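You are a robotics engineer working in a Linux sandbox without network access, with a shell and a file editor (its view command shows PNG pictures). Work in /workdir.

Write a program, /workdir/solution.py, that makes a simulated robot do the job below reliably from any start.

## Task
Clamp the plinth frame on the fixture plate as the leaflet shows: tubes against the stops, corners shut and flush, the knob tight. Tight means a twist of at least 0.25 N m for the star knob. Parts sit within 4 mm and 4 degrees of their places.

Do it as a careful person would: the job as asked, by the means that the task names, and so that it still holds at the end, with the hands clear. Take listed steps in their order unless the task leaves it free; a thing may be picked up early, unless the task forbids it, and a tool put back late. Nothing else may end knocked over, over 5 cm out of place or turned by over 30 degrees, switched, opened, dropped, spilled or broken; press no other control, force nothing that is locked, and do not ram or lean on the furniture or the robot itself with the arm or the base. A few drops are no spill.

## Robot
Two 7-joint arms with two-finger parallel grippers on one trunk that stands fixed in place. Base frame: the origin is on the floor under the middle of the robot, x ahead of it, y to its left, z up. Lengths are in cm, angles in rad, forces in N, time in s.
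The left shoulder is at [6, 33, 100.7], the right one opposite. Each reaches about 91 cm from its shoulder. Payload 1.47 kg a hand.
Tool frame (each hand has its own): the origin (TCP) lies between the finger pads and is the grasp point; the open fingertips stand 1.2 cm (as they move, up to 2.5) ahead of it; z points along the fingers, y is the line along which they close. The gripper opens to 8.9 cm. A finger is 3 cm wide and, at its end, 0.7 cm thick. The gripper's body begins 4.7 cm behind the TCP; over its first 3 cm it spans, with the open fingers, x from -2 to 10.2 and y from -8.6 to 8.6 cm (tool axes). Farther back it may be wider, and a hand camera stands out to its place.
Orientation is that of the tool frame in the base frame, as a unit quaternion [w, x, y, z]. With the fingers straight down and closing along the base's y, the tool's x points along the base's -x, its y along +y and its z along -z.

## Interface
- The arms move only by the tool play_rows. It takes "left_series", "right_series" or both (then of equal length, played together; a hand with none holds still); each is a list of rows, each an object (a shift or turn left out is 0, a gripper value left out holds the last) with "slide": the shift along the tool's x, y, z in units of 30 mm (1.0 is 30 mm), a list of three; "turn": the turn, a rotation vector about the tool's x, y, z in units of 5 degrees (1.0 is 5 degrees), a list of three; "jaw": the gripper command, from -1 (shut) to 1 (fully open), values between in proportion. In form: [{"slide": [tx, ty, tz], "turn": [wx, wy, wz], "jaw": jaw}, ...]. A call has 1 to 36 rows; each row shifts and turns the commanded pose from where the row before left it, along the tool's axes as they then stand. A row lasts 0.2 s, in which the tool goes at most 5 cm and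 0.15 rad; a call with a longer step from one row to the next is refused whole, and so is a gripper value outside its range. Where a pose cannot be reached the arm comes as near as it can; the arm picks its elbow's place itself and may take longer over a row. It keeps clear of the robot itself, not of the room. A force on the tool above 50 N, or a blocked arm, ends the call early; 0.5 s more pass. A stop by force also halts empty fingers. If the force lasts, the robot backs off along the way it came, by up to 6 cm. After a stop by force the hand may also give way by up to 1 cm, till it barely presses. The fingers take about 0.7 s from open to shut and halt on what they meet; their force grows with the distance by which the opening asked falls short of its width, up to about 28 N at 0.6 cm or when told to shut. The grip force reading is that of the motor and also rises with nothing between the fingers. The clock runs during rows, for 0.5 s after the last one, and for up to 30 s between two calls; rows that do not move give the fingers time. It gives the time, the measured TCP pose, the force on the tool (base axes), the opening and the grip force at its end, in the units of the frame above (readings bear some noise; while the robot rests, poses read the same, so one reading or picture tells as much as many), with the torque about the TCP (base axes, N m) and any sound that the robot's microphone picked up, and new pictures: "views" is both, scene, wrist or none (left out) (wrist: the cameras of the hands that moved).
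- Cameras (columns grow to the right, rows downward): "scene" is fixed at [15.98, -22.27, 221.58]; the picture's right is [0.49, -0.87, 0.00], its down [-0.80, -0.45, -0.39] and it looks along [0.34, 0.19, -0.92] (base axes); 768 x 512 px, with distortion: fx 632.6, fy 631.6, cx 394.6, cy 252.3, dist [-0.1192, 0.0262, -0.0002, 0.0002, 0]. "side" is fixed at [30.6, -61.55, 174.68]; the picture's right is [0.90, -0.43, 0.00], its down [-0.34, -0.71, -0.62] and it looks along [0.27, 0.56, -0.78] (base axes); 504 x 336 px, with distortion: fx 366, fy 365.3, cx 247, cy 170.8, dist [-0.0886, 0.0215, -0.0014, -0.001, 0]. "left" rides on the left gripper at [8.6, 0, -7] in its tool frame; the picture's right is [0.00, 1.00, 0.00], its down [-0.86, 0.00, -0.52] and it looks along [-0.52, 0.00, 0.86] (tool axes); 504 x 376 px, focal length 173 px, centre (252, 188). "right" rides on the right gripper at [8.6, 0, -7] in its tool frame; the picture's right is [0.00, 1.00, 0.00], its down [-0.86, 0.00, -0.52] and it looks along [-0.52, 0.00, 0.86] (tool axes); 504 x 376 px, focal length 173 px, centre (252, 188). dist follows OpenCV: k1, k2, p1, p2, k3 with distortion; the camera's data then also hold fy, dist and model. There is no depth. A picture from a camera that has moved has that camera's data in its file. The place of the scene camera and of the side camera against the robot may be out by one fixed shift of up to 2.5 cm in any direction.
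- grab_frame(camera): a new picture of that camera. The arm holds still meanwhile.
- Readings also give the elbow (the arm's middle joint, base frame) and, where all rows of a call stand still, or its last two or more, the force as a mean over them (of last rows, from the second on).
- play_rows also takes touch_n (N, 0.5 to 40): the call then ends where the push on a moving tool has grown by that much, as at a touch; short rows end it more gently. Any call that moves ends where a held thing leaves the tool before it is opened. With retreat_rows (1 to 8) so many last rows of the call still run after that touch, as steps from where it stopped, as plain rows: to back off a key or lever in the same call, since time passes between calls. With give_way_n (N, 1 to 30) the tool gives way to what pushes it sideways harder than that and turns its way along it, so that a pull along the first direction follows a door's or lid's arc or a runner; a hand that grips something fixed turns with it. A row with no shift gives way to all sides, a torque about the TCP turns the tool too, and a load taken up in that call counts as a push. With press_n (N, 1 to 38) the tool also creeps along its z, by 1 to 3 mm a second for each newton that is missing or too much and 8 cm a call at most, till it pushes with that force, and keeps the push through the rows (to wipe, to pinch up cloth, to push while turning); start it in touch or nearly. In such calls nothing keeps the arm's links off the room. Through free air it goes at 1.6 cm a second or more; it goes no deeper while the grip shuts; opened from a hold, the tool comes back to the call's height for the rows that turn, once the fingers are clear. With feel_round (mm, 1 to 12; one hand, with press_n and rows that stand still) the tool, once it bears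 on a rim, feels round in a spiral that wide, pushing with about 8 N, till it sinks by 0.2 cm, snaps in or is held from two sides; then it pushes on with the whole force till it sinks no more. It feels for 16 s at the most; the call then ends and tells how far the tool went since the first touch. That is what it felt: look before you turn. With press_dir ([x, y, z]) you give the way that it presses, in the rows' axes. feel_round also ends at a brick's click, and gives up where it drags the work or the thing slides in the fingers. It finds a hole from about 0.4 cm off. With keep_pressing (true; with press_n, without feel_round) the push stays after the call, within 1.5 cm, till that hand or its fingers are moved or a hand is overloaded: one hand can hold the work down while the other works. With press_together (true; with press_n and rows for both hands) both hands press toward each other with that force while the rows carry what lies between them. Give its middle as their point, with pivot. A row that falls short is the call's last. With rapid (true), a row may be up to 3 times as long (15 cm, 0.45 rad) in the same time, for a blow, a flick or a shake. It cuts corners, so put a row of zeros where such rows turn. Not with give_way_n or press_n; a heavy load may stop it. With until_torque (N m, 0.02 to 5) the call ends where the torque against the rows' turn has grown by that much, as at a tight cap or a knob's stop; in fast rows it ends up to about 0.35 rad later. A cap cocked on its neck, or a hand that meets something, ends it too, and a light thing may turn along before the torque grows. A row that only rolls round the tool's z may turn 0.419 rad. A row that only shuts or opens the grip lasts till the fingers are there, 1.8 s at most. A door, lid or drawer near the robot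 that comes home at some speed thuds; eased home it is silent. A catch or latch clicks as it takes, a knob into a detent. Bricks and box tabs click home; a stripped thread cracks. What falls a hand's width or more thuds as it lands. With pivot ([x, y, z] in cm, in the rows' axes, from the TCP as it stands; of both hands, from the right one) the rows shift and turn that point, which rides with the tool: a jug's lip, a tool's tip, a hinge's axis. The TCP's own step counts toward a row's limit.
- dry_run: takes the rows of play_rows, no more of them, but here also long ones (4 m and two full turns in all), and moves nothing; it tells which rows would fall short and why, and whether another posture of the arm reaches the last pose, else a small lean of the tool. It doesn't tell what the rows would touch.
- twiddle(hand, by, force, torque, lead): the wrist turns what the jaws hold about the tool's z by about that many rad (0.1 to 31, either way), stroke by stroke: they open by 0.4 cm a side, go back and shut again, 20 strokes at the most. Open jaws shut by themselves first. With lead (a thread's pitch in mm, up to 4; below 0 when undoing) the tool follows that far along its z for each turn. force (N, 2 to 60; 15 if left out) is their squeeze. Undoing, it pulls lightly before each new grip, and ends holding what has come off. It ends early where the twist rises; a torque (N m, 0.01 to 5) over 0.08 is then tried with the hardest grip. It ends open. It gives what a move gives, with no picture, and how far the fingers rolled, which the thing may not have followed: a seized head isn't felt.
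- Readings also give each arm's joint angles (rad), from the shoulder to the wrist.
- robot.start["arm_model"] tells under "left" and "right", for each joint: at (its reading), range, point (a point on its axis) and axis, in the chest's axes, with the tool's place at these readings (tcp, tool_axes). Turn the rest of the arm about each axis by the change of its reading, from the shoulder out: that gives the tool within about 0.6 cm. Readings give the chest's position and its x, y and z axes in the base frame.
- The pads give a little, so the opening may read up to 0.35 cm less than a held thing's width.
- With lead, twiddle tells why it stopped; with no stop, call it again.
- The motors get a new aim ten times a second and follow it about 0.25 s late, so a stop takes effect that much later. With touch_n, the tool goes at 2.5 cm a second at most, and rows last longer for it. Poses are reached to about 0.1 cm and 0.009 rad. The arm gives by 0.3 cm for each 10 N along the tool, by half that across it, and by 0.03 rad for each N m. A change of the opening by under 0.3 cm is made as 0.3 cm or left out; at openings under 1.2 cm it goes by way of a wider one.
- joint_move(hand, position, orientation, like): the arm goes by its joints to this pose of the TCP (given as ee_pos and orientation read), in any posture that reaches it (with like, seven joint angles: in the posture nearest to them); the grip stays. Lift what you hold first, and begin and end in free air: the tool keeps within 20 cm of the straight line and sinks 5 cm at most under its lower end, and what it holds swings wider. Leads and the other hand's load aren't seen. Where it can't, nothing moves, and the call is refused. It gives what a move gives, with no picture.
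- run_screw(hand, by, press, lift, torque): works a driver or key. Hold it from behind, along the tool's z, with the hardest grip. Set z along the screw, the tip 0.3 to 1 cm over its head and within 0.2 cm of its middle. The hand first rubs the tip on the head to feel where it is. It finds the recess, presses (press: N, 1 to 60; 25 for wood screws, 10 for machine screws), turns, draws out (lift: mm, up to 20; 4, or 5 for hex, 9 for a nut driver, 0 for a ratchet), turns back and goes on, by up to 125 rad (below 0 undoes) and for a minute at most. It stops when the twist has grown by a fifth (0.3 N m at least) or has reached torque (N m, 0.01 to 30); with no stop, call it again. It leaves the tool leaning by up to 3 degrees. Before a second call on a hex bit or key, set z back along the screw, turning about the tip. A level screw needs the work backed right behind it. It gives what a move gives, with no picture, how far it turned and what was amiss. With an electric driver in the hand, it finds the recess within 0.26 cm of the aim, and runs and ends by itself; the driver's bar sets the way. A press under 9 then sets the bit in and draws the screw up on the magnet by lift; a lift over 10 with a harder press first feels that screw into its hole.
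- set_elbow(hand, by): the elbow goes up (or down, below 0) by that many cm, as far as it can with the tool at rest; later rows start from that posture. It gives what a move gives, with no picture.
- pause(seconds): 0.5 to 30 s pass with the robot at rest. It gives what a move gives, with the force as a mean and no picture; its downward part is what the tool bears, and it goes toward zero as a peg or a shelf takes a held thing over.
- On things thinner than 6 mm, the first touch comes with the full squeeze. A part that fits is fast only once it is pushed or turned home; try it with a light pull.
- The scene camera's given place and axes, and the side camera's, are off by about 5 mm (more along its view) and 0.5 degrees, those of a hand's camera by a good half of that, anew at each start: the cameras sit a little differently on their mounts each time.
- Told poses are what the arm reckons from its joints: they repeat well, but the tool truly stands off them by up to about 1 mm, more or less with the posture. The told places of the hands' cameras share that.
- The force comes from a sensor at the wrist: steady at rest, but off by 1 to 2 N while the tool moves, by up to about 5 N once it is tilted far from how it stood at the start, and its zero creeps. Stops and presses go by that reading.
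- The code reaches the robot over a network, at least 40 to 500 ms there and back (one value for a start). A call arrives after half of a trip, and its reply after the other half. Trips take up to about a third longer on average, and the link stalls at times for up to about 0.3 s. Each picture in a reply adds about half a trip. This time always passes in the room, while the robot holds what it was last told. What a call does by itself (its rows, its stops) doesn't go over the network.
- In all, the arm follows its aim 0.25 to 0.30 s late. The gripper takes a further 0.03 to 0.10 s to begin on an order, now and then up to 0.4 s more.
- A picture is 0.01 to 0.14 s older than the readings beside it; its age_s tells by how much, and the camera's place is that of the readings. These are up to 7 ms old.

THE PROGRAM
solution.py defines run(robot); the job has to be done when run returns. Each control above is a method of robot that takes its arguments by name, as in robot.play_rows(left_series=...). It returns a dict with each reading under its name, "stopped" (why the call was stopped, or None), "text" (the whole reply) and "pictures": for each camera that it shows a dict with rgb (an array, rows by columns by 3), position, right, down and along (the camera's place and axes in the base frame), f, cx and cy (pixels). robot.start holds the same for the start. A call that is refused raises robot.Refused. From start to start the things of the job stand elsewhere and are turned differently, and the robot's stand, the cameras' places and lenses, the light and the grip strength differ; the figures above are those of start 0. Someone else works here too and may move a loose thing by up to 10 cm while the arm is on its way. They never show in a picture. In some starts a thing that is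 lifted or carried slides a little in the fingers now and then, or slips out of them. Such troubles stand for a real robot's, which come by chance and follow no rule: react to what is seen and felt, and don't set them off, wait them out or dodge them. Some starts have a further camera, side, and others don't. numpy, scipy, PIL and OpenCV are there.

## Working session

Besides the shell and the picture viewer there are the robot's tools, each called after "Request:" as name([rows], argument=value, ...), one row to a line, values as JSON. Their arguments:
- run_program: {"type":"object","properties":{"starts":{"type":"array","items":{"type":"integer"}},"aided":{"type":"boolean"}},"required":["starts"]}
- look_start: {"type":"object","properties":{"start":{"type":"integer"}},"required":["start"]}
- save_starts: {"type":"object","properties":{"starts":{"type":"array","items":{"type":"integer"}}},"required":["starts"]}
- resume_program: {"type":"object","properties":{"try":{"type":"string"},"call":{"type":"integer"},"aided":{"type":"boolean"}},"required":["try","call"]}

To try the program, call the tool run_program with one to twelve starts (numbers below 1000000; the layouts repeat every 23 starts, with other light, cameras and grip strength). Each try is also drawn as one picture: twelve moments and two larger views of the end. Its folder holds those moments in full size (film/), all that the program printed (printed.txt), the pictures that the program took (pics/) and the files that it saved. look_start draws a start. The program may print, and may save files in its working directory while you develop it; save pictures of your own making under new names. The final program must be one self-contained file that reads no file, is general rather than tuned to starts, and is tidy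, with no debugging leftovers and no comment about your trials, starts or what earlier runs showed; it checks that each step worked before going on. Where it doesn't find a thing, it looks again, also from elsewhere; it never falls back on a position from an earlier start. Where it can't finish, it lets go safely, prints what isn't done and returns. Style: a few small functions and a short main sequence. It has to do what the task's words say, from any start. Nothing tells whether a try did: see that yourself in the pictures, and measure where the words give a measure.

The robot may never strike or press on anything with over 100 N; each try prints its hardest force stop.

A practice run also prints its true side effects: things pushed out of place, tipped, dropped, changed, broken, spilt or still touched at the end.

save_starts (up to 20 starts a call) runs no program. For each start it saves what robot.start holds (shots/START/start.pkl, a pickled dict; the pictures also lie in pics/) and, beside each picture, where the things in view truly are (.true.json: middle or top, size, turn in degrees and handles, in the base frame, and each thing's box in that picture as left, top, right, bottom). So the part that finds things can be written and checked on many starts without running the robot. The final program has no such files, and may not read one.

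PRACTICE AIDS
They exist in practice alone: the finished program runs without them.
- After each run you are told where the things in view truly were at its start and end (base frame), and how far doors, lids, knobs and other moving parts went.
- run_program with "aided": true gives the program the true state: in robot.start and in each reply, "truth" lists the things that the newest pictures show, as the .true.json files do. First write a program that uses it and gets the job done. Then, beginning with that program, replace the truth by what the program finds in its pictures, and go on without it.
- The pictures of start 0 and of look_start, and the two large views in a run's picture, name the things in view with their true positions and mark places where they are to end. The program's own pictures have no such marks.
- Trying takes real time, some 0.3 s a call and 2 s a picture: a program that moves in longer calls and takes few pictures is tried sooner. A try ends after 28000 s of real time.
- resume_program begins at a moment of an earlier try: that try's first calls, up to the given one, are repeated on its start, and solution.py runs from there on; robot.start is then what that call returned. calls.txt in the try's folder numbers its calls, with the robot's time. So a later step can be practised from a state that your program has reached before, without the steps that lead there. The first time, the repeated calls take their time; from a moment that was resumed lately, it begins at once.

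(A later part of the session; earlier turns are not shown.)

```bash
cd /workdir && cat src/b_view.py src/c_search.py src/d_find.py
```

```text
# ---------------------------------------------------------------- pictures

class View:
    """A picture from a hand's camera. `mount` corrects the camera's told place and axes."""

    def __init__(self, picture, tool, opening, mount):
        self.rgb = picture['rgb'].astype(np.float32)
        self.shades = cv2.GaussianBlur(np.sqrt(self.rgb), (0, 0), 0.6)
        self.focal = picture['f']
        self.centre = np.array([picture['cx'], picture['cy']]) - 0.5
        self.told_place = np.array(picture['position'], float)
        self.told_axes = np.array([picture['right'], picture['down'], picture['along']]).T
        self.tool, self.opening = tool, opening
        self.set_mount(mount)
        self.clear = self.clear_of_hand()
        self.plate = np.zeros_like(self.clear)

    def set_mount(self, mount):
        self.place = self.told_place + self.told_axes @ mount[:3]
        self.axes = self.told_axes @ Rotation.from_rotvec(mount[3:]).as_matrix()

    def pixel(self, points):
        local = (points - self.place) @ self.axes
        return local[..., :2] / np.maximum(local[..., 2:], 0.05) * self.focal + self.centre

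    def on_level(self, pixels, z):
        flat = (pixels - self.centre) / self.focal
        rays = np.concatenate([flat, np.ones_like(flat[..., :1])], -1) @ self.axes.T
        return self.place + rays * (z - self.place[2]) / np.minimum(rays[..., 2:], -1e-3)

    def outline(self, points):
        hull = cv2.convexHull(self.pixel(points).astype(np.float32))
        return hull[:, 0].astype(float)

    def mask(self, pieces, grow=0):
        """The pixels that these convex pieces cover."""
        out = np.zeros(self.rgb.shape[:2], np.uint8)
        for piece in pieces:
            hull = np.clip(self.outline(piece), -4000, 4000)
            cv2.fillConvexPoly(out, np.round(hull * 16).astype(np.int32), 1, shift=4)
        if grow:
            out = cv2.dilate(out, np.ones((2 * grow + 1, 2 * grow + 1), np.uint8))
        return out > 0

    def clear_of_hand(self):
        palm = corners((-2, 3.2), (-5.2, 5.2), (-4.7, -8.0))
        pieces = [apply(self.tool, piece) for piece in finger_shape(self.opening) + [palm]]
        return np.pad(~self.mask(pieces, grow=6)[4:-4, 4:-4], 4)

    def read(self, layer, pixels):
        grid = pixels.reshape(-1, *pixels.shape[-2:]).astype(np.float32)
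        values = cv2.remap(np.asarray(layer, np.float32), grid, None, cv2.INTER_LINEAR)
        return values.reshape(pixels.shape[:-1] + layer.shape[2:])

    def sample(self, layer, points):
        """The layer's values where these points show, and 0 outside the picture."""
        return self.read(layer, self.pixel(points))

    def shows(self, points):
        """1 for the points that neither the hand, a leaflet nor the plate hides, else 0."""
        low = points[..., 2].max() < PLATE_TOP - 0.1
        return self.sample(self.clear & ~self.plate if low else self.clear, points)

    def log_colour(self):
        log = np.log(cv2.GaussianBlur(self.rgb, (0, 0), 0.7) + 3)
        return np.stack([log[..., 0] - log[..., 1], log[..., 1] - log[..., 2], log[..., 1]], -1)

    def sort_colours(self, wood):
        """Rates each pixel for each material, against the colour of the bench's wood."""
        red, yellow, light = np.moveaxis(self.log_colour() - wood, -1, 0)
        grey = ramp(yellow, -0.08, -0.2) * ramp(red, 0.1, 0.03)
        glare = ramp(light, 0.35, 0.55)
        brass = ramp(yellow - 1.6 * red, 0.02, 0.14) * ramp(yellow + light, -1.0, -0.6)
        self.layers = {
            'wood': ramp(abs(red), 0.1, 0.06) * ramp(abs(yellow), 0.16, 0.1),
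            'grey': grey,
            'dark': grey * ramp(light, -0.1, -0.5),
            'brass': np.maximum(brass, glare),
            'orange': ramp(red - 0.2 * yellow, 0.2, 0.34),
            'brown': (ramp(red, 0.08, 0.13) * ramp(red, 0.33, 0.27)
                      * ramp(yellow - 1.6 * red, 0.1, 0.02)),
        }

    def mark_plate(self, body):
        """Notes where the plate shows. There, tubes are lighter than it and the knob is darker."""
        self.plate = self.mask([body], grow=1)
        light, shown = self.log_colour()[..., 2], self.plate & self.clear
        light -= np.median(np.append(light[shown], 0))
        light -= cv2.medianBlur(np.uint8(np.clip(light * shown * 60 + 128, 0, 255)), 61) / 60 - 128 / 60
        grey = self.layers['grey']
        self.layers['steel'] = np.where(self.plate, grey * ramp(light, 0.15, 0.4), grey)
        self.layers['black'] = np.where(self.plate, grey * ramp(light, -0.03, -0.2), grey)


def ramp(values, low, high):
    return np.clip((values - low) / (high - low), 0, 1)


def wood_colour(views):
    """The commonest warm colour in these views."""
    pixels = np.vstack([view.log_colour()[view.clear][::7] for view in views])
    pixels = pixels[pixels[:, 2] > np.median(pixels[:, 2])]
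    colour = np.median(pixels[pixels[:, 1] > np.percentile(pixels[:, 1], 50)], axis=0)
    for _ in range(3):
        colour = np.median(pixels[np.all(abs(pixels - colour)[:, :2] < 0.08, axis=1)], axis=0)
    return colour


# ---------------------------------------------------------------- searching the bench

CELL = 0.25
MAP_CORNER = np.array([24.0, -50.0])
MAP = np.stack(np.meshgrid(np.arange(24, 102, CELL), np.arange(-50, 84, CELL), indexing='ij'), -1)


def cell_of(points):
    cells = np.round((points[..., :2] - MAP_CORNER) / CELL).astype(int)
    return tuple(np.clip(cells[..., k], 0, MAP.shape[k] - 1) for k in range(2))


def map_at(z):
    return np.dstack([MAP, np.full(MAP.shape[:2], z)])


def evidence(views, colour, z, every=1):
    """For each cell at this level: 1 where the views show the colour, -1 where not, 0 unseen."""
    total, weight, points = 0.0, 0.02, map_at(z)[::every, ::every]
    for view in views:
        value = view.sample(view.layers[colour], points)
        say = view.shows(points) * (2 - value) * (20 / np.linalg.norm(points - view.place, axis=-1)) ** 2
        total, weight = total + say * (2 * value - 1), weight + say
    return (total / weight).astype(np.float32)


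def patch(xs, ys):
    """Points that fill a rectangle."""
    return corners(np.arange(xs[0], xs[1] + 1e-6, 0.15), np.arange(ys[0], ys[1] + 1e-6, 0.15), [0])


def match(maps, pattern, yaws):
    """Slides weighted patches over their maps; gives the best score and its yaw for each cell."""
    scores = np.zeros((len(yaws), *MAP.shape[:2]), np.float32)
    for key, patches in pattern.items():
        points = np.vstack([points for points, _ in patches])
        weights = np.concatenate([np.full(len(p), weight / len(p)) for p, weight in patches])
        for score, yaw in zip(scores, yaws):
            cells = np.round(apply(pose(yaw=yaw), points)[:, :2] / CELL).astype(int)
            reach = abs(cells).max(axis=0)
            kernel = np.zeros(2 * reach + 1, np.float32)
            np.add.at(kernel, tuple((cells + reach).T), weights)
            score += cv2.filter2D(maps[key], -1, kernel, borderType=cv2.BORDER_CONSTANT)
    return scores.max(axis=0), np.asarray(yaws)[scores.argmax(axis=0)]


def find_plate(views):
    """The plate's rough pose: a dark rectangle with a yellow stripe along one long side."""
    sides = np.vstack([patch((-10, 10), (15.3, 16.5)), patch((-10, 10), (-16.5, -15.3))])
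    pattern = {'dark': [(patch((-8.6, 9.7), (-14.7, 14.7)), 0.4), (sides, -0.3)],
               'brass': [(patch((-9.7, -9.1), (-14.7, 14.7)), 0.3)]}
    maps = {colour: evidence(views, colour, PLATE_TOP) for colour in pattern}
    score, yaw = match(maps, pattern, np.arange(-60, 61, 2))
    best = np.unravel_index(np.argmax(score), score.shape)
    return pose((*MAP[best], PLATE_TOP), yaw[best]) if score[best] > 0.5 else None


def find_leaflets(views):
    """Rough poses of the leaflets' stands: grey along the front, with no wood showing under them."""
    grey = [(patch((0.3, 3), (-20.7, 20.7)), 0.3), (patch((-2.5, -0.5), (-21, 21)), -0.3)]
    for side in ((1, 1, 1), (1, -1, 1)):
        grey += [(patch((0.3, 4), (18.5, 20.7)) * side, 0.1), (patch((0, 10), (21.4, 23)) * side, -0.1)]
    maps = {'grey': evidence(views, 'grey', BENCH + 0.5), 'wood': np.maximum(evidence(views, 'wood', BENCH), 0)}
    pattern = {'grey': grey, 'wood': [(patch((0.5, 10), (-20.5, 20.5)), -2)]}
    score, yaw = match(maps, pattern, np.arange(-20, 21, 2))
    for cell in map(tuple, np.argwhere((score == ndimage.maximum_filter(score, 11)) & (score > 0.3))):
        yield Part(LEAFLET, pose((*MAP[cell], BENCH), yaw[cell]), score[cell])


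def hole_pixels(view, plate, parts=()):
    """Where the holes that no part hides show in this view: their places on the plate and their pixels."""
    clear = view.clear & ~view.mask([piece for part in parts for piece in part.pieces], grow=1)
    step, span = 0.05, np.arange(-40, 41)
    window = np.stack(np.meshgrid(span, span, [0], indexing='ij'), -1)[:, :, 0] * step
    ring = np.exp(-((np.linalg.norm(window, axis=-1) - HOLE_RADIUS) / 0.1) ** 2)[20:-20, 20:-20]
    places, pixels = [], []
    for hole in HOLES:
        points = apply(plate, hole + window)
        if view.sample(clear, points[22:-22, 22:-22]).min() < 0.99:
            continue
        shades = ndimage.gaussian_filter(view.sample(view.rgb, points), (2, 2, 0))
        slope = np.linalg.norm(np.gradient(shades, axis=(0, 1)), axis=(0, -1))
        answer = cv2.matchTemplate(np.sqrt(slope), ring.astype(np.float32), cv2.TM_CCOEFF_NORMED)
        if answer.max() > 0.5:
            peak = np.array(ndimage.center_of_mass(np.maximum(answer - 0.9 * answer.max(), 0)))
            places.append(hole)
            pixels.append(view.pixel(apply(plate, hole + (*(peak - 20) * step, 0))))
    return np.reshape(places, (-1, 3)), np.reshape(pixels, (-1, 2))


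def calibrate(views, plate):
    """Fits the plate's pose and the camera's mount to the plate's holes."""
    def misfit(x, holes):
        gaps = []
        for view, (places, pixels) in zip(views, holes):
            view.set_mount(x[4:])
            gaps.append((view.on_level(pixels, x[2]) - apply(pose(x[:3], x[3]), places)).ravel())
        return np.r_[np.concatenate(gaps), x[2] - PLATE_TOP, x[4:7] / 10, x[7:] * 5]

    x = np.r_[plate[:3, 3], yaw_of(plate), np.zeros(6)]
    for _ in range(3):
        holes = [hole_pixels(view, pose(x[:3], x[3])) for view in views]
        fit = least_squares(misfit, x, args=(holes,), loss='soft_l1', f_scale=0.04)
        x = fit.x
        misfit(x, holes)
    return pose(x[:3], x[3]), x[4:], np.percentile(abs(fit.fun), 80)


def register(view, plate, parts):
    """The plate's pose as this one view has it, which takes out the arm's own error."""
    places, pixels = hole_pixels(view, plate, parts)
    guess = np.r_[plate[:3, 3], yaw_of(plate)]

    def misfit(x):
        gaps = view.on_level(pixels, x[2]) - apply(pose(x[:3], x[3]), places)
        return np.r_[gaps.ravel(), (x - guess) * (0.1, 0.1, 0.3, 0.05)]

    x = least_squares(misfit, guess, loss='cauchy', f_scale=0.04).x if len(places) > 2 else guess
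    return pose(x[:3], x[3])


# ---------------------------------------------------------------- finding the parts

def along(outline, count):
    """The same number of points on each side of an outline, and the way that side runs."""
    sides = np.roll(outline, -1, axis=0) - outline
    shares = (np.arange(count) + 0.5) / count
    points = outline[:, None] + sides[:, None] * shares[:, None]
    return points.reshape(-1, 3), np.repeat(sides, count, axis=0)


def with_normals(view, part, outlines):
    """Points on these outlines of the part, and the normals there in the picture."""
    points, runs = map(np.vstack, zip(*[along(line, max(2, 64 // len(line))) for line in outlines]))
    runs = view.pixel(apply(part.pose, points + runs / 50)) - view.pixel(apply(part.pose, points))
    return np.c_[points, runs[:, ::-1] * (1, -1) / (np.linalg.norm(runs, axis=1, keepdims=True) + 1e-9)]


def edges_of(view, part):
    """The edges of the faces that look up; for a stop, or with no such face, the silhouette too."""
    kind = part.kind
    ways = [face.mean(axis=0) - kind.middle for face in kind.faces]
    faces = [face for face, way in zip(kind.faces, ways)
             if part.pose[2, :3] @ way > 0.7 * np.linalg.norm(way) or kind is LEAFLET]
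    edges = [with_normals(view, part, faces)] if faces else []
    if kind is STOP or not faces:
        pieces = kind.pieces[:1 if part.pose[2, 2] > 0.7 else 2]
        pixels = [np.float32(view.pixel(apply(part.pose, piece))) for piece in pieces]
        rims = with_normals(view, part, [piece[cv2.convexHull(shown, returnPoints=False)[:, 0]]
                                         for piece, shown in zip(pieces, pixels)])
        body, spots = view.mask(part.pieces[:len(pieces)]), view.pixel(apply(part.pose, rims[:, :3]))
        edges.append(rims[view.read(body, spots + 2 * rims[:, 3:]) * view.read(body, spots - 2 * rims[:, 3:]) < 0.5])
    return np.hsplit(np.vstack(edges), [3])


def contrasts(view, part, frames, gap):
    """The contrast across each edge point at each of these poses, and which points show."""
    points, normals = edges_of(view, part)
    shown = view.shows(apply(part.pose, points))
    pixels = view.pixel(apply(frames, points))
    steps = view.read(view.shades, pixels + gap * normals) - view.read(view.shades, pixels - gap * normals)
    return np.linalg.norm(steps, axis=-1), shown


def refine(views, part, span=0.6):
    """Shifts and turns the part till its edges lie on those of the pictures, and scores it."""
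    lever = np.linalg.norm(np.vstack(part.kind.pieces)[:, :2], axis=1).max()
    steps = np.linspace(-1, 1, 7)
    turns = [0] if part.kind is STOP and abs(part.pose[2, 2]) > 0.999 else steps * (1 + (part.kind is KNOB))
    nudges = np.array(list(itertools.product(steps, steps, [0], np.degrees(turns) / lever, [0], [0])))
    while span > 0.03:
        frames = pose(part.middle) @ poses(nudges * span) @ pose(-part.middle) @ part.pose
        total = np.zeros(len(frames))
        for view in views:
            scale = view.focal / np.linalg.norm(view.place - part.middle)
            contrast, shown = contrasts(view, part, frames, max(1.0, span * scale / 3))
            total += np.sqrt(contrast) @ shown * scale
        part = Part(part.kind, frames[np.argmax(total)] if total.any() else part.pose)
        span /= 2
    return Part(part.kind, part.pose, likeness(views, part))


@functools.lru_cache
def probes(kind):
    """Points inside a part, points just outside it, and points inside its main piece."""
    extent = np.vstack(kind.pieces)
    points = np.random.default_rng(0).uniform(extent.min(axis=0) - 1, extent.max(axis=0) + 1, (4000, 3))
    hulls = [ConvexHull(piece).equations for piece in kind.pieces]
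    gaps = [(points @ hull[:, :3].T + hull[:, 3]).max(axis=1) for hull in hulls]
    gap = np.min(gaps, axis=0)
    return points[gap < -0.2][:100], points[(gap > 0.3) & (gap < 0.9)][:150], points[gaps[0] < -0.2][:100]


def likeness(views, part):
    """From 0 to 1: how well the pictures bear out the part's colour and edges."""
    inside = apply(part.pose, probes(part.kind)[2])
    inside = inside[inside[:, 2] > np.median(inside[:, 2])]
    layer = 'grey' if part.kind.colour in ('steel', 'black') else part.kind.colour
    colour, edge = np.zeros(2), np.zeros(2)
    for view in views:
        weight = (20 / np.linalg.norm(view.place - part.middle)) ** 2
        shown = view.shows(inside)
        colour += weight * np.array([view.sample(view.layers[layer], inside) @ shown, shown.sum()]) / len(shown)
        contrast, shown = contrasts(view, part, part.pose[None], 1.5)
        edge += weight * np.array([ramp(contrast[0], 0.25, 0.75) @ shown, shown.sum()]) / len(shown)
    return colour[0] / (colour[1] + 0.02) * edge[0] / (edge[1] + 0.02)


VOXEL = 2 * CELL
LEVELS = np.arange(BENCH + VOXEL / 2, BENCH + 11, VOXEL)
FIRST_VOXEL = np.r_[MAP_CORNER, LEVELS[0]]


class Search:
    """Looks for one kind of part in any stance, in the space that the views show in its colour."""

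    def __init__(self, views, kind, heights, where):
        self.kind, self.where, self.random = kind, where, np.random.default_rng(0)
        self.support = -widen(-np.where(where, heights, BENCH), 0.25)
        self.space = np.dstack([evidence(views, kind.colour, z, 2) for z in LEVELS])
        standing_out = ndimage.uniform_filter(self.space, 2) - ndimage.uniform_filter(self.space, (13, 13, 2))
        over = LEVELS - widen(heights, 0.25)[::2, ::2, None]
        self.space[over < 0] = 0
        seeds = (standing_out > 0.5) & (over > 0) & (over < 4) & where[::2, ::2, None]
        self.seeds = np.argwhere(seeds) * VOXEL + FIRST_VOXEL
        self.extent = np.vstack(kind.pieces) - kind.middle
        self.inside, self.outside = [points - kind.middle for points in probes(kind)[:2]]
        self.lever = np.ptp(self.extent, axis=0).max() / 2

    def dropped(self, rows, stance):
        """The rows, each set on what stands there, or on the bench if that is nearer."""
        frames = poses(rows)
        lowest = apply(frames, self.extent)[..., 2].min(axis=1)
        floor = self.support[cell_of(apply(frames, self.inside[:30]))].max(axis=1)
        floor = np.maximum(floor - stance.sink, BENCH)
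        if self.kind is not STOP or stance.pitch:
            floor[lowest < (floor + BENCH) / 2] = BENCH
        return rows + np.outer(floor - lowest, (0, 0, 1, 0, 0, 0))

    def scores(self, rows):
        """Up to 1, for its colour inside a part (most of all high up) and none around it."""
        def mean(points, weights):
            values = ndimage.map_coordinates(self.space, ((points - FIRST_VOXEL) / VOXEL).T, order=1).T
            return np.average(values, axis=1, weights=weights)

        frames = poses(rows)
        inside, outside = apply(frames, self.inside), apply(frames, self.outside)
        lowest = inside[..., 2].min(axis=1, keepdims=True)
        return (mean(inside, np.minimum(inside[..., 2] - lowest, 1.5)) - mean(outside, outside[..., 2] > lowest)) / 2

    def climb(self, rows, stance, lean):
        """Moves each of the rows to the best score near it."""
        reach = np.array([1, 1, 1, 57 / self.lever, 57 / self.lever, 0])
        for span in np.geomspace(1.5, 0.1, 14):
            nudges = self.random.normal(size=(24, 6)) * (self.random.random((24, 6)) < 0.6) * reach * span
            nudges[0] = 0
            tries = (rows[:, None] + nudges).reshape(-1, 6)
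            tries[:, 4] = np.clip(tries[:, 4], stance.pitch - lean, stance.pitch + lean)
            tries = self.dropped(tries, stance)
            scores = self.scores(tries).reshape(len(rows), -1)
            rows = tries.reshape(len(rows), -1, 6)[np.arange(len(rows)), scores.argmax(axis=1)]
        return rows

    def leaders(self, rows, count):
        """The best rows, with no two in one place."""
        scores, chosen = self.scores(rows) * self.where[cell_of(rows)], []
        while len(chosen) < count and scores.max() > 0:
            chosen.append(rows[np.argmax(scores)])
            scores[np.linalg.norm(rows[:, :3] - chosen[-1][:3], axis=1) < 2] = 0
        return np.reshape(chosen, (-1, 6))

    def candidates(self, stance, lean):
        """The best rough poses in this stance, or leaning out of it by up to that much."""
        count, random = int(1500 * self.lever), self.random
        if not len(self.seeds):
            return []
        rows = np.c_[random.choice(self.seeds, count), random.uniform(-180, 180, count),
                     stance.pitch + random.uniform(-lean, lean, count), np.full(count, stance.roll)]
        rows = self.leaders(self.dropped(rows, stance), 24)
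        if not len(rows):
            return []
        rows = self.leaders(self.climb(rows, stance, lean), self.kind.count + 4)
        scores = self.scores(rows) - lean / 250 - stance.pitch / 3000
        return [Part(self.kind, frame, score)
                for frame, score in zip(poses(rows) @ pose(-self.kind.middle), scores) if score > 0.15]
```

```bash
cd /workdir && cat src/e_bench.py src/f_hand.py log.py mk.py drops.py t_plan.py ed.py par.sh
```

```text
# ---------------------------------------------------------------- the bench as a height map

CLUTTER_HEIGHT = 7.0
BARE = np.full(MAP.shape[:2], BENCH, np.float32)


def stamp(heights, pieces):
    """Raises the map to the upper faces of these convex pieces."""
    for piece in pieces:
        low, high = cell_of(piece.min(axis=0)), cell_of(piece.max(axis=0))
        window = np.s_[low[0]:high[0] + 1, low[1]:high[1] + 1]
        rim, faces = ConvexHull(piece[:, :2]).equations, ConvexHull(piece).equations
        roof = faces[faces[:, 2] > 0.05]
        inside = (MAP[window] @ rim[:, :2].T + rim[:, 2]).max(axis=-1) < CELL / 4
        top = (-(MAP[window] @ roof[:, :2].T + roof[:, 3]) / roof[:, 2]).min(axis=-1)
        heights[window] = np.maximum(heights[window], np.where(inside, top, 0))
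    return heights


def widen(heights, by):
    size = 2 * round(by / CELL) + 1
    return cv2.dilate(heights, cv2.getStructuringElement(cv2.MORPH_ELLIPSE, (size, size)))


def footprint(part):
    return stamp(np.zeros(MAP.shape[:2], np.float32), part.pieces) > 0


def bench_top(views):
    """The cells of the bench's top."""
    wood = ndimage.binary_opening(evidence(views, 'wood', BENCH) > 0.7, np.ones((13, 13)))
    hull = cv2.convexHull(np.argwhere(wood)[:, ::-1].astype(np.int32))
    return cv2.fillConvexPoly(np.zeros(wood.shape, np.uint8), hull, 1) > 0


def clutter(views, top, known):
    """The heights of whatever else stands on the bench: space that no view sees through."""
    pixels = np.dstack(np.indices(views[0].clear.shape)[::-1]).astype(float)
    inner, layers = ndimage.binary_erosion(top, iterations=3), []
    for view in views:
        wood = view.clear & (view.layers['wood'] > 0.5)
        told = view.mask([piece for part in known for piece in part.pieces], grow=3)
        other = view.clear & ~wood & ~told & inner[cell_of(view.on_level(pixels, BENCH))]
        layers.append(np.dstack([wood, other]))
    heights = BARE.copy()
    rising = np.ones(MAP.shape[:2], bool)
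    for z in np.arange(BENCH + 0.5, BENCH + CLUTTER_HEIGHT, 1.0):
        votes = sum(view.sample(layer, map_at(z)) for view, layer in zip(views, layers))
        solid = ndimage.binary_opening((votes[..., 0] < 0.5) & (votes[..., 1] > 1.5), np.ones((3, 3)))
        rising = solid & ndimage.binary_dilation(rising, iterations=3)
        heights[rising] = z + 0.5
    return heights


def likeliest(parts, count, least):
    """The parts with the best scores, no two of them in one place."""
    chosen, taken = [], np.zeros(MAP.shape[:2], bool)
    for part in sorted(parts, key=lambda part: -part.score):
        cells = footprint(part)
        if len(chosen) < count and part.score > least and taken[cells].mean() < 0.25:
            chosen.append(part)
            taken |= cells
    return chosen


class Bench:
    """What is known to stand on the bench."""

    def __init__(self, plate):
        self.plate = Part(PLATE, plate)
        self.leaflets, self.racks, self.loose = [], [], []
        self.placed = {}  # for each step that is done or nearly, its part as seen in the plate's frame
        self.tight, self.surveys = False, 0
        self.mended, self.failed = collections.Counter(), collections.Counter()
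        self.top, self.clutter, self.others = None, BARE, BARE

    @property
    def fitted(self):
        return [Part(part.kind, self.plate.pose @ part.pose) for part in self.placed.values()]

    @property
    def things(self):
        return [self.plate] + self.leaflets + self.racks + self.fitted + self.loose

    def heights(self, without=None):
        things = [thing for thing in self.things if without is None or not np.array_equal(thing.pose, without.pose)]
        return stamp(self.clutter.copy(), [piece for thing in things for piece in thing.pieces])

    def under_plate(self, part):
        """Whether the part would catch on the plate's rim if it were lifted."""
        rim = widen(footprint(self.plate).astype(np.uint8), 0.25)
        return part.pose[2, 3] < PLATE_TOP - 2.5 and rim[footprint(part)].any()

    def screen(self, view):
        """Tells a view what the plate and the leaflets hide in it."""
        view.mark_plate(self.plate.pieces[0])
        view.clear &= ~view.mask([leaflet.pieces[0] for leaflet in self.leaflets], grow=2)
        return view

    def find(self, views, kind):
        """The parts of this kind that are not yet fitted."""
        count = kind.count - sum(part.kind is kind for part in self.fitted)
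        if not count:
            return []
        known = [part for part in self.fitted + self.loose
                 if part.kind.colour == kind.colour or (kind is KNOB and part in self.loose)]
        for view in views:
            view.layers[kind.colour][view.mask([piece for part in known for piece in part.pieces], grow=1)] = 0.5
        search, found = Search(views, kind, self.heights(), self.top & (self.others == BENCH)), []
        for lean in (0, 30):
            for rough in (part for stance in kind.stances for part in search.candidates(stance, lean)):
                found.append(refine(views, rough, 0.8))
                found[-1].score = (found[-1].score + rough.score) / 2
            found = likeliest(found, count, 0.48)
            if sum(part.score > 0.72 for part in found) == count:
                break
        return found

    def take_stock(self, views):
        """Finds the loose parts anew. What else the first full count shows is never taken for one."""
        self.top = bench_top([self.screen(view) for view in views])
        if not self.leaflets:
            self.leaflets = [refine(views, rough, 0.8) for rough in likeliest(find_leaflets(views), 2, 0.3)]
        self.racks, self.loose, self.clutter = [], [], self.others
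        self.racks = self.find([self.screen(view) for view in views], RACK)
        for kind in PARTS:
            self.loose += self.find(views, kind)
        self.clutter = clutter(views, self.top, self.things)
        if self.others is BARE and not self.missing():
            self.others = self.clutter

    def missing(self):
        return sum(kind.count for kind in PARTS) - len(self.loose) - len(self.placed)


# ---------------------------------------------------------------- moving a hand

TRAVEL_HEIGHT = 89.0
TRAVEL_REACH = 66.0


def angles_of(frame):
    """Heading, tilt and roll of a tool pose."""
    upright = Rotation.from_matrix(frame[:3, :3] * (1, -1, -1))
    return upright.as_euler('ZYX', degrees=True) * (1, -1, 1)


def between(start, goal, stride, swing=6.5):
    """Poses in even steps from start (left out) to goal."""
    first = np.r_[start[:3, 3], angles_of(start)]
    change = np.r_[goal[:3, 3], angles_of(goal)] - first
    count = np.ceil(max(np.linalg.norm(change[:3]) / stride, abs(change[3:]).sum() / swing, 1))
    steps = first + change * np.arange(1, count + 1)[:, None] / count
    return [tool_pose(step[:3], *step[3:]) for step in steps]


def rows_along(way):
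    steps = [inv(here) @ there for here, there in zip(way, way[1:])]
    return [{'slide': (step[:3, 3] / 3).tolist(),
             'turn': (Rotation.from_matrix(step[:3, :3]).as_rotvec(degrees=True) / 5).tolist()}
            for step in steps]


class Hand:
    """One arm: its readings, the pose it was last told, and its camera's corrections."""

    def __init__(self, robot, name):
        self.robot, self.name = robot, name
        self.side = 1 if name == 'left' else -1
        self.home = tool_pose((56, 42 * self.side, 97))
        self.mount, self.wood, self.plate = np.zeros(6), None, None
        self.load = None
        self.note(robot.start)

    def note(self, reply):
        self.reply = reply
        self.pose = pose(reply[f'{self.name}_ee_pos'])
        turn = np.roll(reply[f'{self.name}_orientation'], -1)
        self.pose[:3, :3] = Rotation.from_quat(turn).as_matrix()
        self.aim = self.pose
        self.opening = reply[f'{self.name}_grip_width']
        self.force = np.array(reply[f'{self.name}_force'])
        return reply['stopped']

    def play(self, rows, **options):
        """Plays the rows; gives the reason if they were stopped."""
        for first in range(0, len(rows), 36):
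            series = {f'{self.name}_series': rows[first:first + 36]}
            stopped = self.note(self.robot.play_rows(**series, **options))
            if stopped:
                return stopped
        return None

    def move(self, *goals, stride=3.5, **options):
        way = [self.aim]
        for goal in goals:
            way += between(way[-1], goal, stride)
        stopped = self.play(rows_along(way), **options)
        miss = self.pose[:3, 3] - way[-1][:3, 3]
        if not stopped and np.linalg.norm(miss) < 0.25:
            self.aim = shifted(way[-1], 0.3 * miss)
        return stopped

    def is_at(self, goal):
        return np.linalg.norm(self.pose[:3, 3] - goal[:3, 3]) < 0.6

    def go(self, *goals, **options):
        """A move that nothing should stop."""
        stopped = self.move(*goals, **options)
        if not stopped and not self.is_at(goals[-1]):
            stopped = self.move(goals[-1], stride=0.5, touch_n=6)
        if stopped or not self.is_at(goals[-1]):
            raise Trouble(f'the {self.name} hand did not get there: {stopped or "out of reach"}')

    def travel(self, goal):
        """Goes up, back from the leaflets, across, and down to the goal."""
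        def over(frame, farthest=np.inf):
            x, _, z = frame[:3, 3]
            return shifted(frame, (min(farthest - x, 0), 0, max(TRAVEL_HEIGHT - z, 0)))

        def way_to(end):
            return over(self.aim), over(self.aim, TRAVEL_REACH), over(end, TRAVEL_REACH), over(end), end

        stopped = self.move(*way_to(goal))
        if stopped:
            raise Trouble(f'the {self.name} hand did not get there: {stopped}')
        if not self.is_at(goal):
            if 'out of reach' in self.reply['text']:
                self.move(*way_to(self.home))
                self.unfold()
            self.go(*way_to(goal))

    def touch(self, shift, stride=0.1, force=4):
        """Creeps by this shift or till it meets something; tells whether it did."""
        return bool(self.move(shifted(self.aim, shift), stride=stride, touch_n=force))

    def pressing(self, force):
        """The options of a call that presses straight down."""
        return {'press_n': force, 'press_dir': (-UP @ self.pose[:3, :3]).tolist()}

    def grip(self, *openings):
        aim = self.aim
        self.play([{'jaw': float(np.clip(2 * opening / FULL_OPENING - 1, -1, 1))} for opening in openings])
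        self.aim = aim

    def twisted(self):
        shoulder, _, upper_arm, _, forearm = np.abs(self.reply[f'{self.name}_joint angles'][:5])
        return max(shoulder, upper_arm) > 1.3 or forearm > 1.6

    def rest(self):
        if not self.is_at(self.home):
            self.travel(self.home)
        if self.twisted():
            self.unfold()

    def unfold(self):
        """Goes home by the joints, into a posture with every joint well inside its range."""
        for x, y, z in self.home[:3, 3] + [(0, 0, 0), (0, 0, 8), (-8, 0, 15)]:
            with contextlib.suppress(self.robot.Refused):
                self.note(self.robot.joint_move(hand=self.name, position=[x, y, z], orientation=[0, 1, 0, 0],
                                                like=[0, 0.5, 0, 1.8, 0, 1, 0]))
                return

    def look(self):
        picture = self.robot.grab_frame(camera=self.name)['pictures'][self.name]
        view = View(picture, self.pose, self.opening, self.mount)
        if self.wood is not None:
            view.sort_colours(self.wood)
        return view

    def look_from(self, place, heading=0.0, tilt=CAMERA_TILT):
        """A picture with the camera at this place; at the default tilt it looks straight down."""
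        frame = tool_pose((0, 0, 0), heading, tilt)
        self.travel(shifted(frame, place - apply(frame, CAMERA)))
        return self.look()


# ================= development logging (not part of the program)
import pickle,sys,time,traceback
np.set_printoptions(suppress=True,precision=2,linewidth=200)
_N=[0]; _T=[None]; _H={}
def _callers():
    out=[]; f=sys._getframe(2)
    while f and f.f_code.co_name!='run':
        n=f.f_code.co_name
        if not n.startswith(('_','<')) and n not in ('play','move','advance','note','look','work'): out.append(n)
        f=f.f_back
    return '.'.join(out[::-1])
_note=Hand.note
def _n(self,reply):
    r=_note(self,reply); _N[0]+=1
    c=_callers()
    if r or 'out of reach' in reply['text'] or not any(k in c for k in ('sweep','look_from','rest')):
        print(f"  [{reply['time_s']:.0f}] {self.name[0]} {c} {self.pose[:3,3]} {angles_of(self.pose).round(1)} F{self.force.round(1)} w{self.opening}"+''.join(' '+l[:200] for l in reply['text'].split('\n') if 'out of reach' in l or 'sound' in l or 'heard' in l)+(' STOP '+('touch' if 'changed by as much as was asked' in r else r.split('hand): ')[-1].split('; the commanded')[0][:110]) if r else ''))
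    extra=[l for l in reply['text'].split('\n') if not l.startswith(('left_','right_','chest','time','stopped','left joints','right joints','left hand out','right hand out','stops so far'))]
    if extra and _N[0]>2: print('      TEXT',extra)
    return r
Hand.note=_n
def _look(self):
    rep=self.robot.grab_frame(camera=self.name); pic=rep['pictures'][self.name]; _T[0]=rep.get('truth')
    view=View(pic,self.pose,self.opening,self.mount)
    if self.wood is not None: view.sort_colours(self.wood)
    c=_callers(); _H['n']=_H.get('n',0)+1; n=f"{_H['n']:03d}_{self.name[0]}_{c.replace('.look_from','')}"
    m=_H.get('move'); exp=None
    if m is not None and m.grasp is not None: exp=(_H['part'].kind.name,m.grasp.held,_H['part'].pose)
    pickle.dump(dict(pic=dict(pic,rgb=cv2.imencode('.png',pic['rgb'][...,::-1])[1]),placed=_H.get('placed'),truth=_T[0],tool=self.pose,opening=self.opening,mount=self.mount,wood=self.wood,plate=self.plate,exp=exp,fitted=_H.get('fitted')),open(n+'.pkl','wb'))
    if _T[0] and exp and self.reply[self.name+'_finger_force']>10 and self.opening>1:
        ts=[t for t in _T[0] if t['name']==exp[0]]
        if ts:
            t=min(ts,key=lambda t:np.linalg.norm(np.array(t['centre'])-self.pose[:3,3]))
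            e=apply(self.pose@inv(exp[1]),_H['part'].kind.middle)
            print('  INHAND',n,exp[0],'off(tool axes)',(np.array(t['centre'])-e)@self.pose[:3,:3],'yaw',t['yaw'],'tilt',t['tilt'])
    return view
Hand.look=_look
def _truth(kind,frame):
    ts=[t for t in _T[0] or [] if t['name']==kind.name]
    if not ts: return ''
    c=apply(frame,kind.middle); t=min(ts,key=lambda t:np.linalg.norm(np.array(t['centre'])-c))
    yaw=wrap(yaw_of(frame)-t['yaw']-90*(kind is BAR),kind.period) if kind is not STOP else 0
    return f"err {c-t['centre']} {yaw:.1f} tilt {t['tilt']}"
_refine=refine
def refine(views,part,*a,**k):
    r=_refine(views,part,*a,**k); c=sys._getframe(1).f_code.co_name
    if c in ('sight',): print(f'  SEEN {c} {part.kind.name} score {r.score:.2f} moved {apart(r.pose,part.pose):.2f}',_truth(part.kind,r.pose))
    return r
_inspect=inspect
def inspect(bench,hand,steps):
    r=_inspect(bench,hand,steps); _H['placed']=len(bench.placed)
    for s,p in bench.placed.items():
        if s is steps[-1] or s.error(p)>0.24: print(f'  INSPECT {s.name} score {p.score:.2f} error {s.error(p):.2f} off {(p.pose-s.place)[:2,3]} {wrap(yaw_of(p.pose)-yaw_of(s.place),180):.1f} |',_truth(s.kind,pose((61.5,round(hand.plate[1,3]),78))@p.pose))
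    return r
def _wrap(name):
    f=globals()[name]
    def _g(bench,move,part,*a):
        _H['move']=move; _H['part']=part; _H['fitted']=len(bench.placed)
        t=move.start@move.grasp.pose
        print(f'== {name} {part.kind.name} {a[0].name if a else ""} cost {move.cost:.1f} {move.hand.name} at {t[:3,3].round(1)} {angles_of(t).round()} w{move.grasp.width:.1f}')
        return f(bench,move,part,*a)
    globals()[name]=_g
for _k in ('drag','set_aside','fit','mend'): _wrap(_k)
_stock=Bench.take_stock
def _ts(self,views):
    _stock(self,views); print('STOCK',' | '.join(f'{p.kind.name} {p.pose[:3,3].round(1)} {p.score:.2f}' for p in self.leaflets+self.racks+self.loose))
Bench.take_stock=_ts
_run=run
def run(robot):
    import contextlib
    with open('log.txt','w') as f, contextlib.redirect_stdout(f):
        try: _run(robot)
        except Exception: traceback.print_exc(file=f)
    L=open('log.txt').read().split('\n')
    print('\n'.join([l[:200] for l in L if l.startswith(('TROUBLE','REFUSED','Traceback','Not done','Done','Again')) or 'Error' in l][:14]))
from dev import *
import sys
open('/workdir/solution.py','w').write(src()+('' if 'clean' in sys.argv else open('/workdir/log.py').read())+''.join(open(f'/workdir/{a}').read() for a in sys.argv[1:] if a.endswith('.py')))


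# ================= development: collects scenes with dropped parts
import random
def _drop(bench,move,part,step,rng):
    hand=move.hand
    tool=move.end@move.grasp.held
    take(bench,move,part)
    def over(frame,farthest=np.inf):
        x,_,z=frame[:3,3]; return shifted(frame,(min(farthest-x,0),0,max(TRAVEL_HEIGHT-z,0)))
    end=shifted(tool,5*UP); poses=[hand.aim]
    for g in (over(hand.aim),over(hand.aim,TRAVEL_REACH),over(end,TRAVEL_REACH),over(end),end): poses+=between(poses[-1],g,3.5)
    rows=rows_along(poses); k=rng.randrange(2,len(rows)); rows=rows[:k+3]
    rows[k]['jaw']=float(2*(hand.opening+1.5)/FULL_OPENING-1)
    hand.play(rows+[{}]*5); hand.load=None
    print('DROPPED',part.kind.name,poses[k][:3,3])
def work(bench,hands):
    rng=random.Random(float(bench.plate.pose[0,3])); seen=[]; upto=rng.choice([0,2,3,4,5,6,7,8,9,9]); n=0
    for it in range(30):
        try:
            if len(bench.placed)<upto and it<upto+6 and not n:
                advance(bench,hands); continue
            opts=[]
            for part in bench.loose:
                step=rng.choice([s for s in STEPS if s.kind is part.kind and s not in bench.placed])
                opts.append((rng.random()+seen.count(part.kind)*0.5,part,step))
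            for _,part,step in sorted(opts,key=first):
                move=plan(bench,hands,part,bench.plate.pose@step.place,step.clearance)
                if move.final: break
            else: return
            for hand in hands:
                if hand is not move.hand or hand.twisted(): hand.rest()
            _H['move']=None; _drop(bench,move,part,step,rng); seen.append(part.kind); n+=1
            if n%2==0:
                print('SURVEY',_H['n']+1); survey(bench,hands,(0,25,-25)[n//2%3])
            if n==8: return
        except Trouble as t:
            print('TROUBLE',t)
            for hand in hands: put_away(bench,hand)
            print('SURVEY',_H['n']+1); survey(bench,hands,0)
    if n%2: print('SURVEY',_H['n']+1); survey(bench,hands,0)
"""plans the whole job on saved detections, assuming that each move works"""
from dev import *
import sys
loadsrc(globals())
K={k.name:k for k in PARTS+(RACK,LEAFLET)}
class H:
    def __init__(s,n): s.name=n; s.side=1 if n=='left' else -1
hands=[H('left'),H('right')]
def load(name):
    D=pickle.load(open('v/det/'+name.replace('/','_')+'.pkl','rb')); b=Bench(D['plate']); P=lambda p:Part(K[p[0]],p[1],p[2])
    b.leaflets=[P(p) for p in D['fix'] if p[0]=='leaflet']; b.racks=[P(p) for p in D['fix'] if p[0]=='rack']; b.loose=[P(p) for p in D['loose']]; b.clutter=D['clutter']; b.top=D['top']
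    b.placed={STEPS[i]:Part(STEPS[i].kind,p) for i,p in D['placed']}
    return b
def desc(c):
    a,e=c.start@c.grasp.pose,c.end@c.grasp.held
    return '%s w%.1f %s t%.0f>%.0f'%(c.hand.name[0],c.grasp.width,np.round(a[:3,3]).astype(int).tolist(),angles_of(a)[1],angles_of(e)[1])
def sim(name,b):
    t0=time.time(); line=[]
    for it in range(26):
        if finished(b): break
        try: c,p,st=choose(b,hands)
        except Trouble as t: line.append(str(t)); break
        if c.cost>=NO_WAY: line.append(f'NO WAY {p.kind.name} {p.middle.round(1)} up{p.pose[2,2]:.1f}'); break
        mend=st in b.placed
        if c.cost>6.5 or not c.final or mend: line.append(f"{'MEND' if mend else 'fit' if c.final else 'STAGE' if c.grasp.width else 'DRAG'} {p.kind.name[:3]} up{p.pose[2,2]:.1f} c{c.cost:.0f} {desc(c)}".replace(', ',','))
        if c.final:
            if not mend: b.loose.remove(p)
            b.placed[st]=Part(st.kind,st.place); b.tight=st.kind is KNOB
        elif c.grasp.width: p.pose=[s for s in Room(b,p).resting_places() if np.linalg.norm(apply(s,p.kind.middle)-apply(c.end,p.kind.middle))<0.1 and abs(s[:3,2]-c.end[:3,2]).max()<0.01][0]
        else: p.pose=min(Room(b,p).slides(),key=lambda s:np.linalg.norm(s[0]-(c.end-c.start)[:3,3]))[1]
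    else: line.append('ENDLESS')
    print(name,'%.0fs'%(time.time()-t0),' | '.join(line),flush=True)
if __name__=='__main__':
    import os
    for n in sys.argv[1:]:
        if os.path.exists('v/det/'+n.replace('/','_')+'.pkl'): sim(n,load(n))
def sub(f,a,b,n=1):
    f=f if '.' in f else [x for x in __import__('glob').glob('/workdir/src/*.py') if x.split('/')[-1].startswith(f)][0]
    s=open(f).read(); assert s.count(a)>=1,(f,a); open(f,'w').write(s.replace(a,b) if n==0 else s.replace(a,b,n))
def cut(f,a,b,new):
    """replaces from the start of a up to (not including) b; b=None: to the end"""
    f=f if '.' in f else [x for x in __import__('glob').glob('/workdir/src/*.py') if x.split('/')[-1].startswith(f)][0]
    s=open(f).read(); i=s.index(a); j=len(s) if b is None else s.index(b,i+1); open(f,'w').write(s[:i]+new+s[j:])
#!/bin/bash
# par.sh script WHICH : runs script on all scenes in two halves
cd /workdir; export OMP_NUM_THREADS=1 OPENBLAS_NUM_THREADS=1
python3 -c "
from sets import *
n=names('$2'); print(' '.join(n[0::2])); print(' '.join(n[1::2]))" > /tmp/halves.txt
python3 $1 $(sed -n 1p /tmp/halves.txt) > /tmp/a.txt 2>&1 &
python3 $1 $(sed -n 2p /tmp/halves.txt) > /tmp/b.txt 2>&1
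wait
```

```bash
cd /workdir; time ./par.sh t_plan.py L; cat /tmp/a.txt /tmp/b.txt | cut -c1-420
```

```text
L0 4s DRAG sho up1.0 c6 l w0.0 [83,34,79] t40>40
L2 21s STAGE loc up0.0 c10 r w3.2 [82,-24,77] t20>20 | DRAG cla up1.0 c5 r w0.0 [46,1,78] t-0>-0
L4 19s fit loc up0.0 c7 r w2.5 [73,-32,77] t-33>57 | DRAG sho up1.0 c5 l w0.0 [64,45,78] t-0>-0 | DRAG sho up1.0 c7 l w0.0 [84,45,79] t30>30 | DRAG lon up1.0 c5 l w0.0 [56,29,78] t-0>-0 | STAGE sta up1.0 c2 r w3.7 [61,-13,77] t-0>-0
L6 2s DRAG sta up1.0 c5 l w0.0 [59,-12,79] t10>10
L8 3s STAGE sho up1.0 c6 l w3.2 [84,38,77] t30>30 | DRAG cla up1.0 c5 r w0.0 [60,-13,78] t-0>-0
L10 21s STAGE loc up0.0 c9 r w5.0 [76,-34,77] t10>-5 | STAGE sho up1.0 c3 l w2.0 [78,40,77] t10>10
L12 2s DRAG sho up1.0 c7 l w0.0 [83,33,79] t20>20
L14 20s STAGE loc up0.0 c11 r w2.5 [81,-27,77] t30>30 | STAGE cla up1.0 c8 r w6.5 [84,-26,77] t30>30
L16 3s DRAG lon up1.0 c5 l w0.0 [58,24,78] t-0>-0 | DRAG cla up1.0 c5 r w0.0 [63,-12,78] t-0>-0
L18 2s DRAG sta up1.0 c5 r w0.0 [66,-12,79] t-0>-0
L20 3s STAGE sho up1.0 c3 l w2.0 [77,39,77] t10>10
L22 5s STAGE sho up1.0 c6 l w2.0 [73,38,77] t-0>-0 | DRAG sho up1.0 c8 l w0.0 [91,36,79] t40>40 | DRAG cla up1.0 c5 r w0.0 [63,-12,78] t-0>-0
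L1 3s DRAG sho up1.0 c6 l w0.0 [82,33,79] t30>30 | DRAG sta up1.0 c4 r w0.0 [52,-11,79] t-0>-0
L3 1s 
L5 4s DRAG sho up1.0 c7 l w0.0 [90,36,79] t40>40 | DRAG lon up1.0 c5 l w0.0 [64,25,79] t10>10
L7 2s 
L9 4s DRAG sho up1.0 c8 l w0.0 [90,34,79] t50>50
L11 18s STAGE loc up0.0 c10 r w5.0 [74,-8,78] t20>5
L13 32s STAGE loc up0.0 c11 r w5.0 [77,-34,78] t12>-3 | STAGE loc up0.0 c20 r w5.3 [88,-22,77] t40>40 | fit loc up0.0 c7 r w2.5 [43,6,77] t45>-45 | STAGE sho up1.0 c4 l w2.0 [78,34,77] t10>10
L15 1s 
L17 4s DRAG sho up1.0 c7 l w0.0 [86,40,79] t30>30 | DRAG lon up1.0 c6 l w0.0 [62,23,79] t10>10 | DRAG cla up1.0 c5 l w0.0 [47,0,78] t-0>-0
L19 3s STAGE sho up1.0 c4 l w2.0 [77,40,77] t10>10
L21 3s DRAG sta up1.0 c5 l w0.0 [57,-12,79] t10>10
real	1m45.593s
user	2m59.473s
sys	0m1.140s
```

```bash
cd /workdir && cat sets.py; ls v/det | wc -l; (time ./par.sh t_plan.py S) 2>&1 | grep real; cat /tmp/a.txt /tmp/b.txt | wc -l; cat /tmp/a.txt /tmp/b.txt | grep -c -E "NO WAY|ENDLESS|Error"
```

```text
"""all scenes as (name, views, truth, plate)"""
from scenes import *
NAMES=('locating stop','long tube','short tube','clamp bar','star knob')
def names(which):
    out=[]
    if 'L' in which: out+=[f'L{s}' for s in range(23)]
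    if 'I' in which: out+=['I'+d[5:].replace('_start','/') for d in sorted(glob.glob('runs/0[1-9]*_*')) if int(d[5:8])>=14 and len(glob.glob(d+'/*get_bearings.sweep.pkl'))==10]
    if 'S' in which: out+=[n for n,_ in scenes('runs/0[1-9]*_*') if int(n[:3]) not in range(17,22) and int(n[:3])>=15]
    return out
def load(name,g):
    if name[0]=='L':
        V,T,plate=ready(int(name[1:]),g); return [V[a+str(i)] for a in 'LR' for i in range(4)],T,plate
    if name[0]=='I':
        d='runs/'+name[1:].replace('/','_start'); fs=sorted(glob.glob(d+'/*get_bearings.sweep.pkl')); cal={}
        for f in sorted(glob.glob(d+'/*.pkl')):
            h=os.path.basename(f)[4]
            if 'bearings' not in f and h not in cal: cal[h]=pickle.load(open(f,'rb'))
        V,D=zip(*[loadview(f,g) for f in fs])
        if len(cal)<2: return None
        for v,f in zip(V,fs): c=cal[os.path.basename(f)[4]]; v.set_mount(c['mount']); v.sort_colours(c['wood'])
        return list(V),truths(D),cal['l']['plate']
    fs=dict(scenes('runs/'+name.split(':')[0].replace('/','_start')))[name]
    V,D=zip(*[loadview(f,g) for f in fs]); return list(V),truths(D),D[0]['plate']
def placed_of(T,plate,g):
    """prefix of steps done by the truth; the remaining true parts"""
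    T=[t for t in T if t['name'] in NAMES]; placed={}
    for st in g['STEPS']:
        c=g['apply'](plate@st.place,st.kind.middle)
        ts=[t for t in T if t['name']==st.kind.name and np.linalg.norm(np.array(t['centre'])-c)<1.0 and (t['tilt']<15 or st.push!=(0,0,0) and min(t['tilt']%90,-t['tilt']%90)<4)]
        if not ts: break
        T.remove(ts[0]); placed[st]=g['Part'](st.kind,g['shifted'](st.place,g['inv'](plate)[:3,:3]@(np.array(ts[0]['centre'])-c)))
    return placed,T
96
real	3m3.852s
56
11
```

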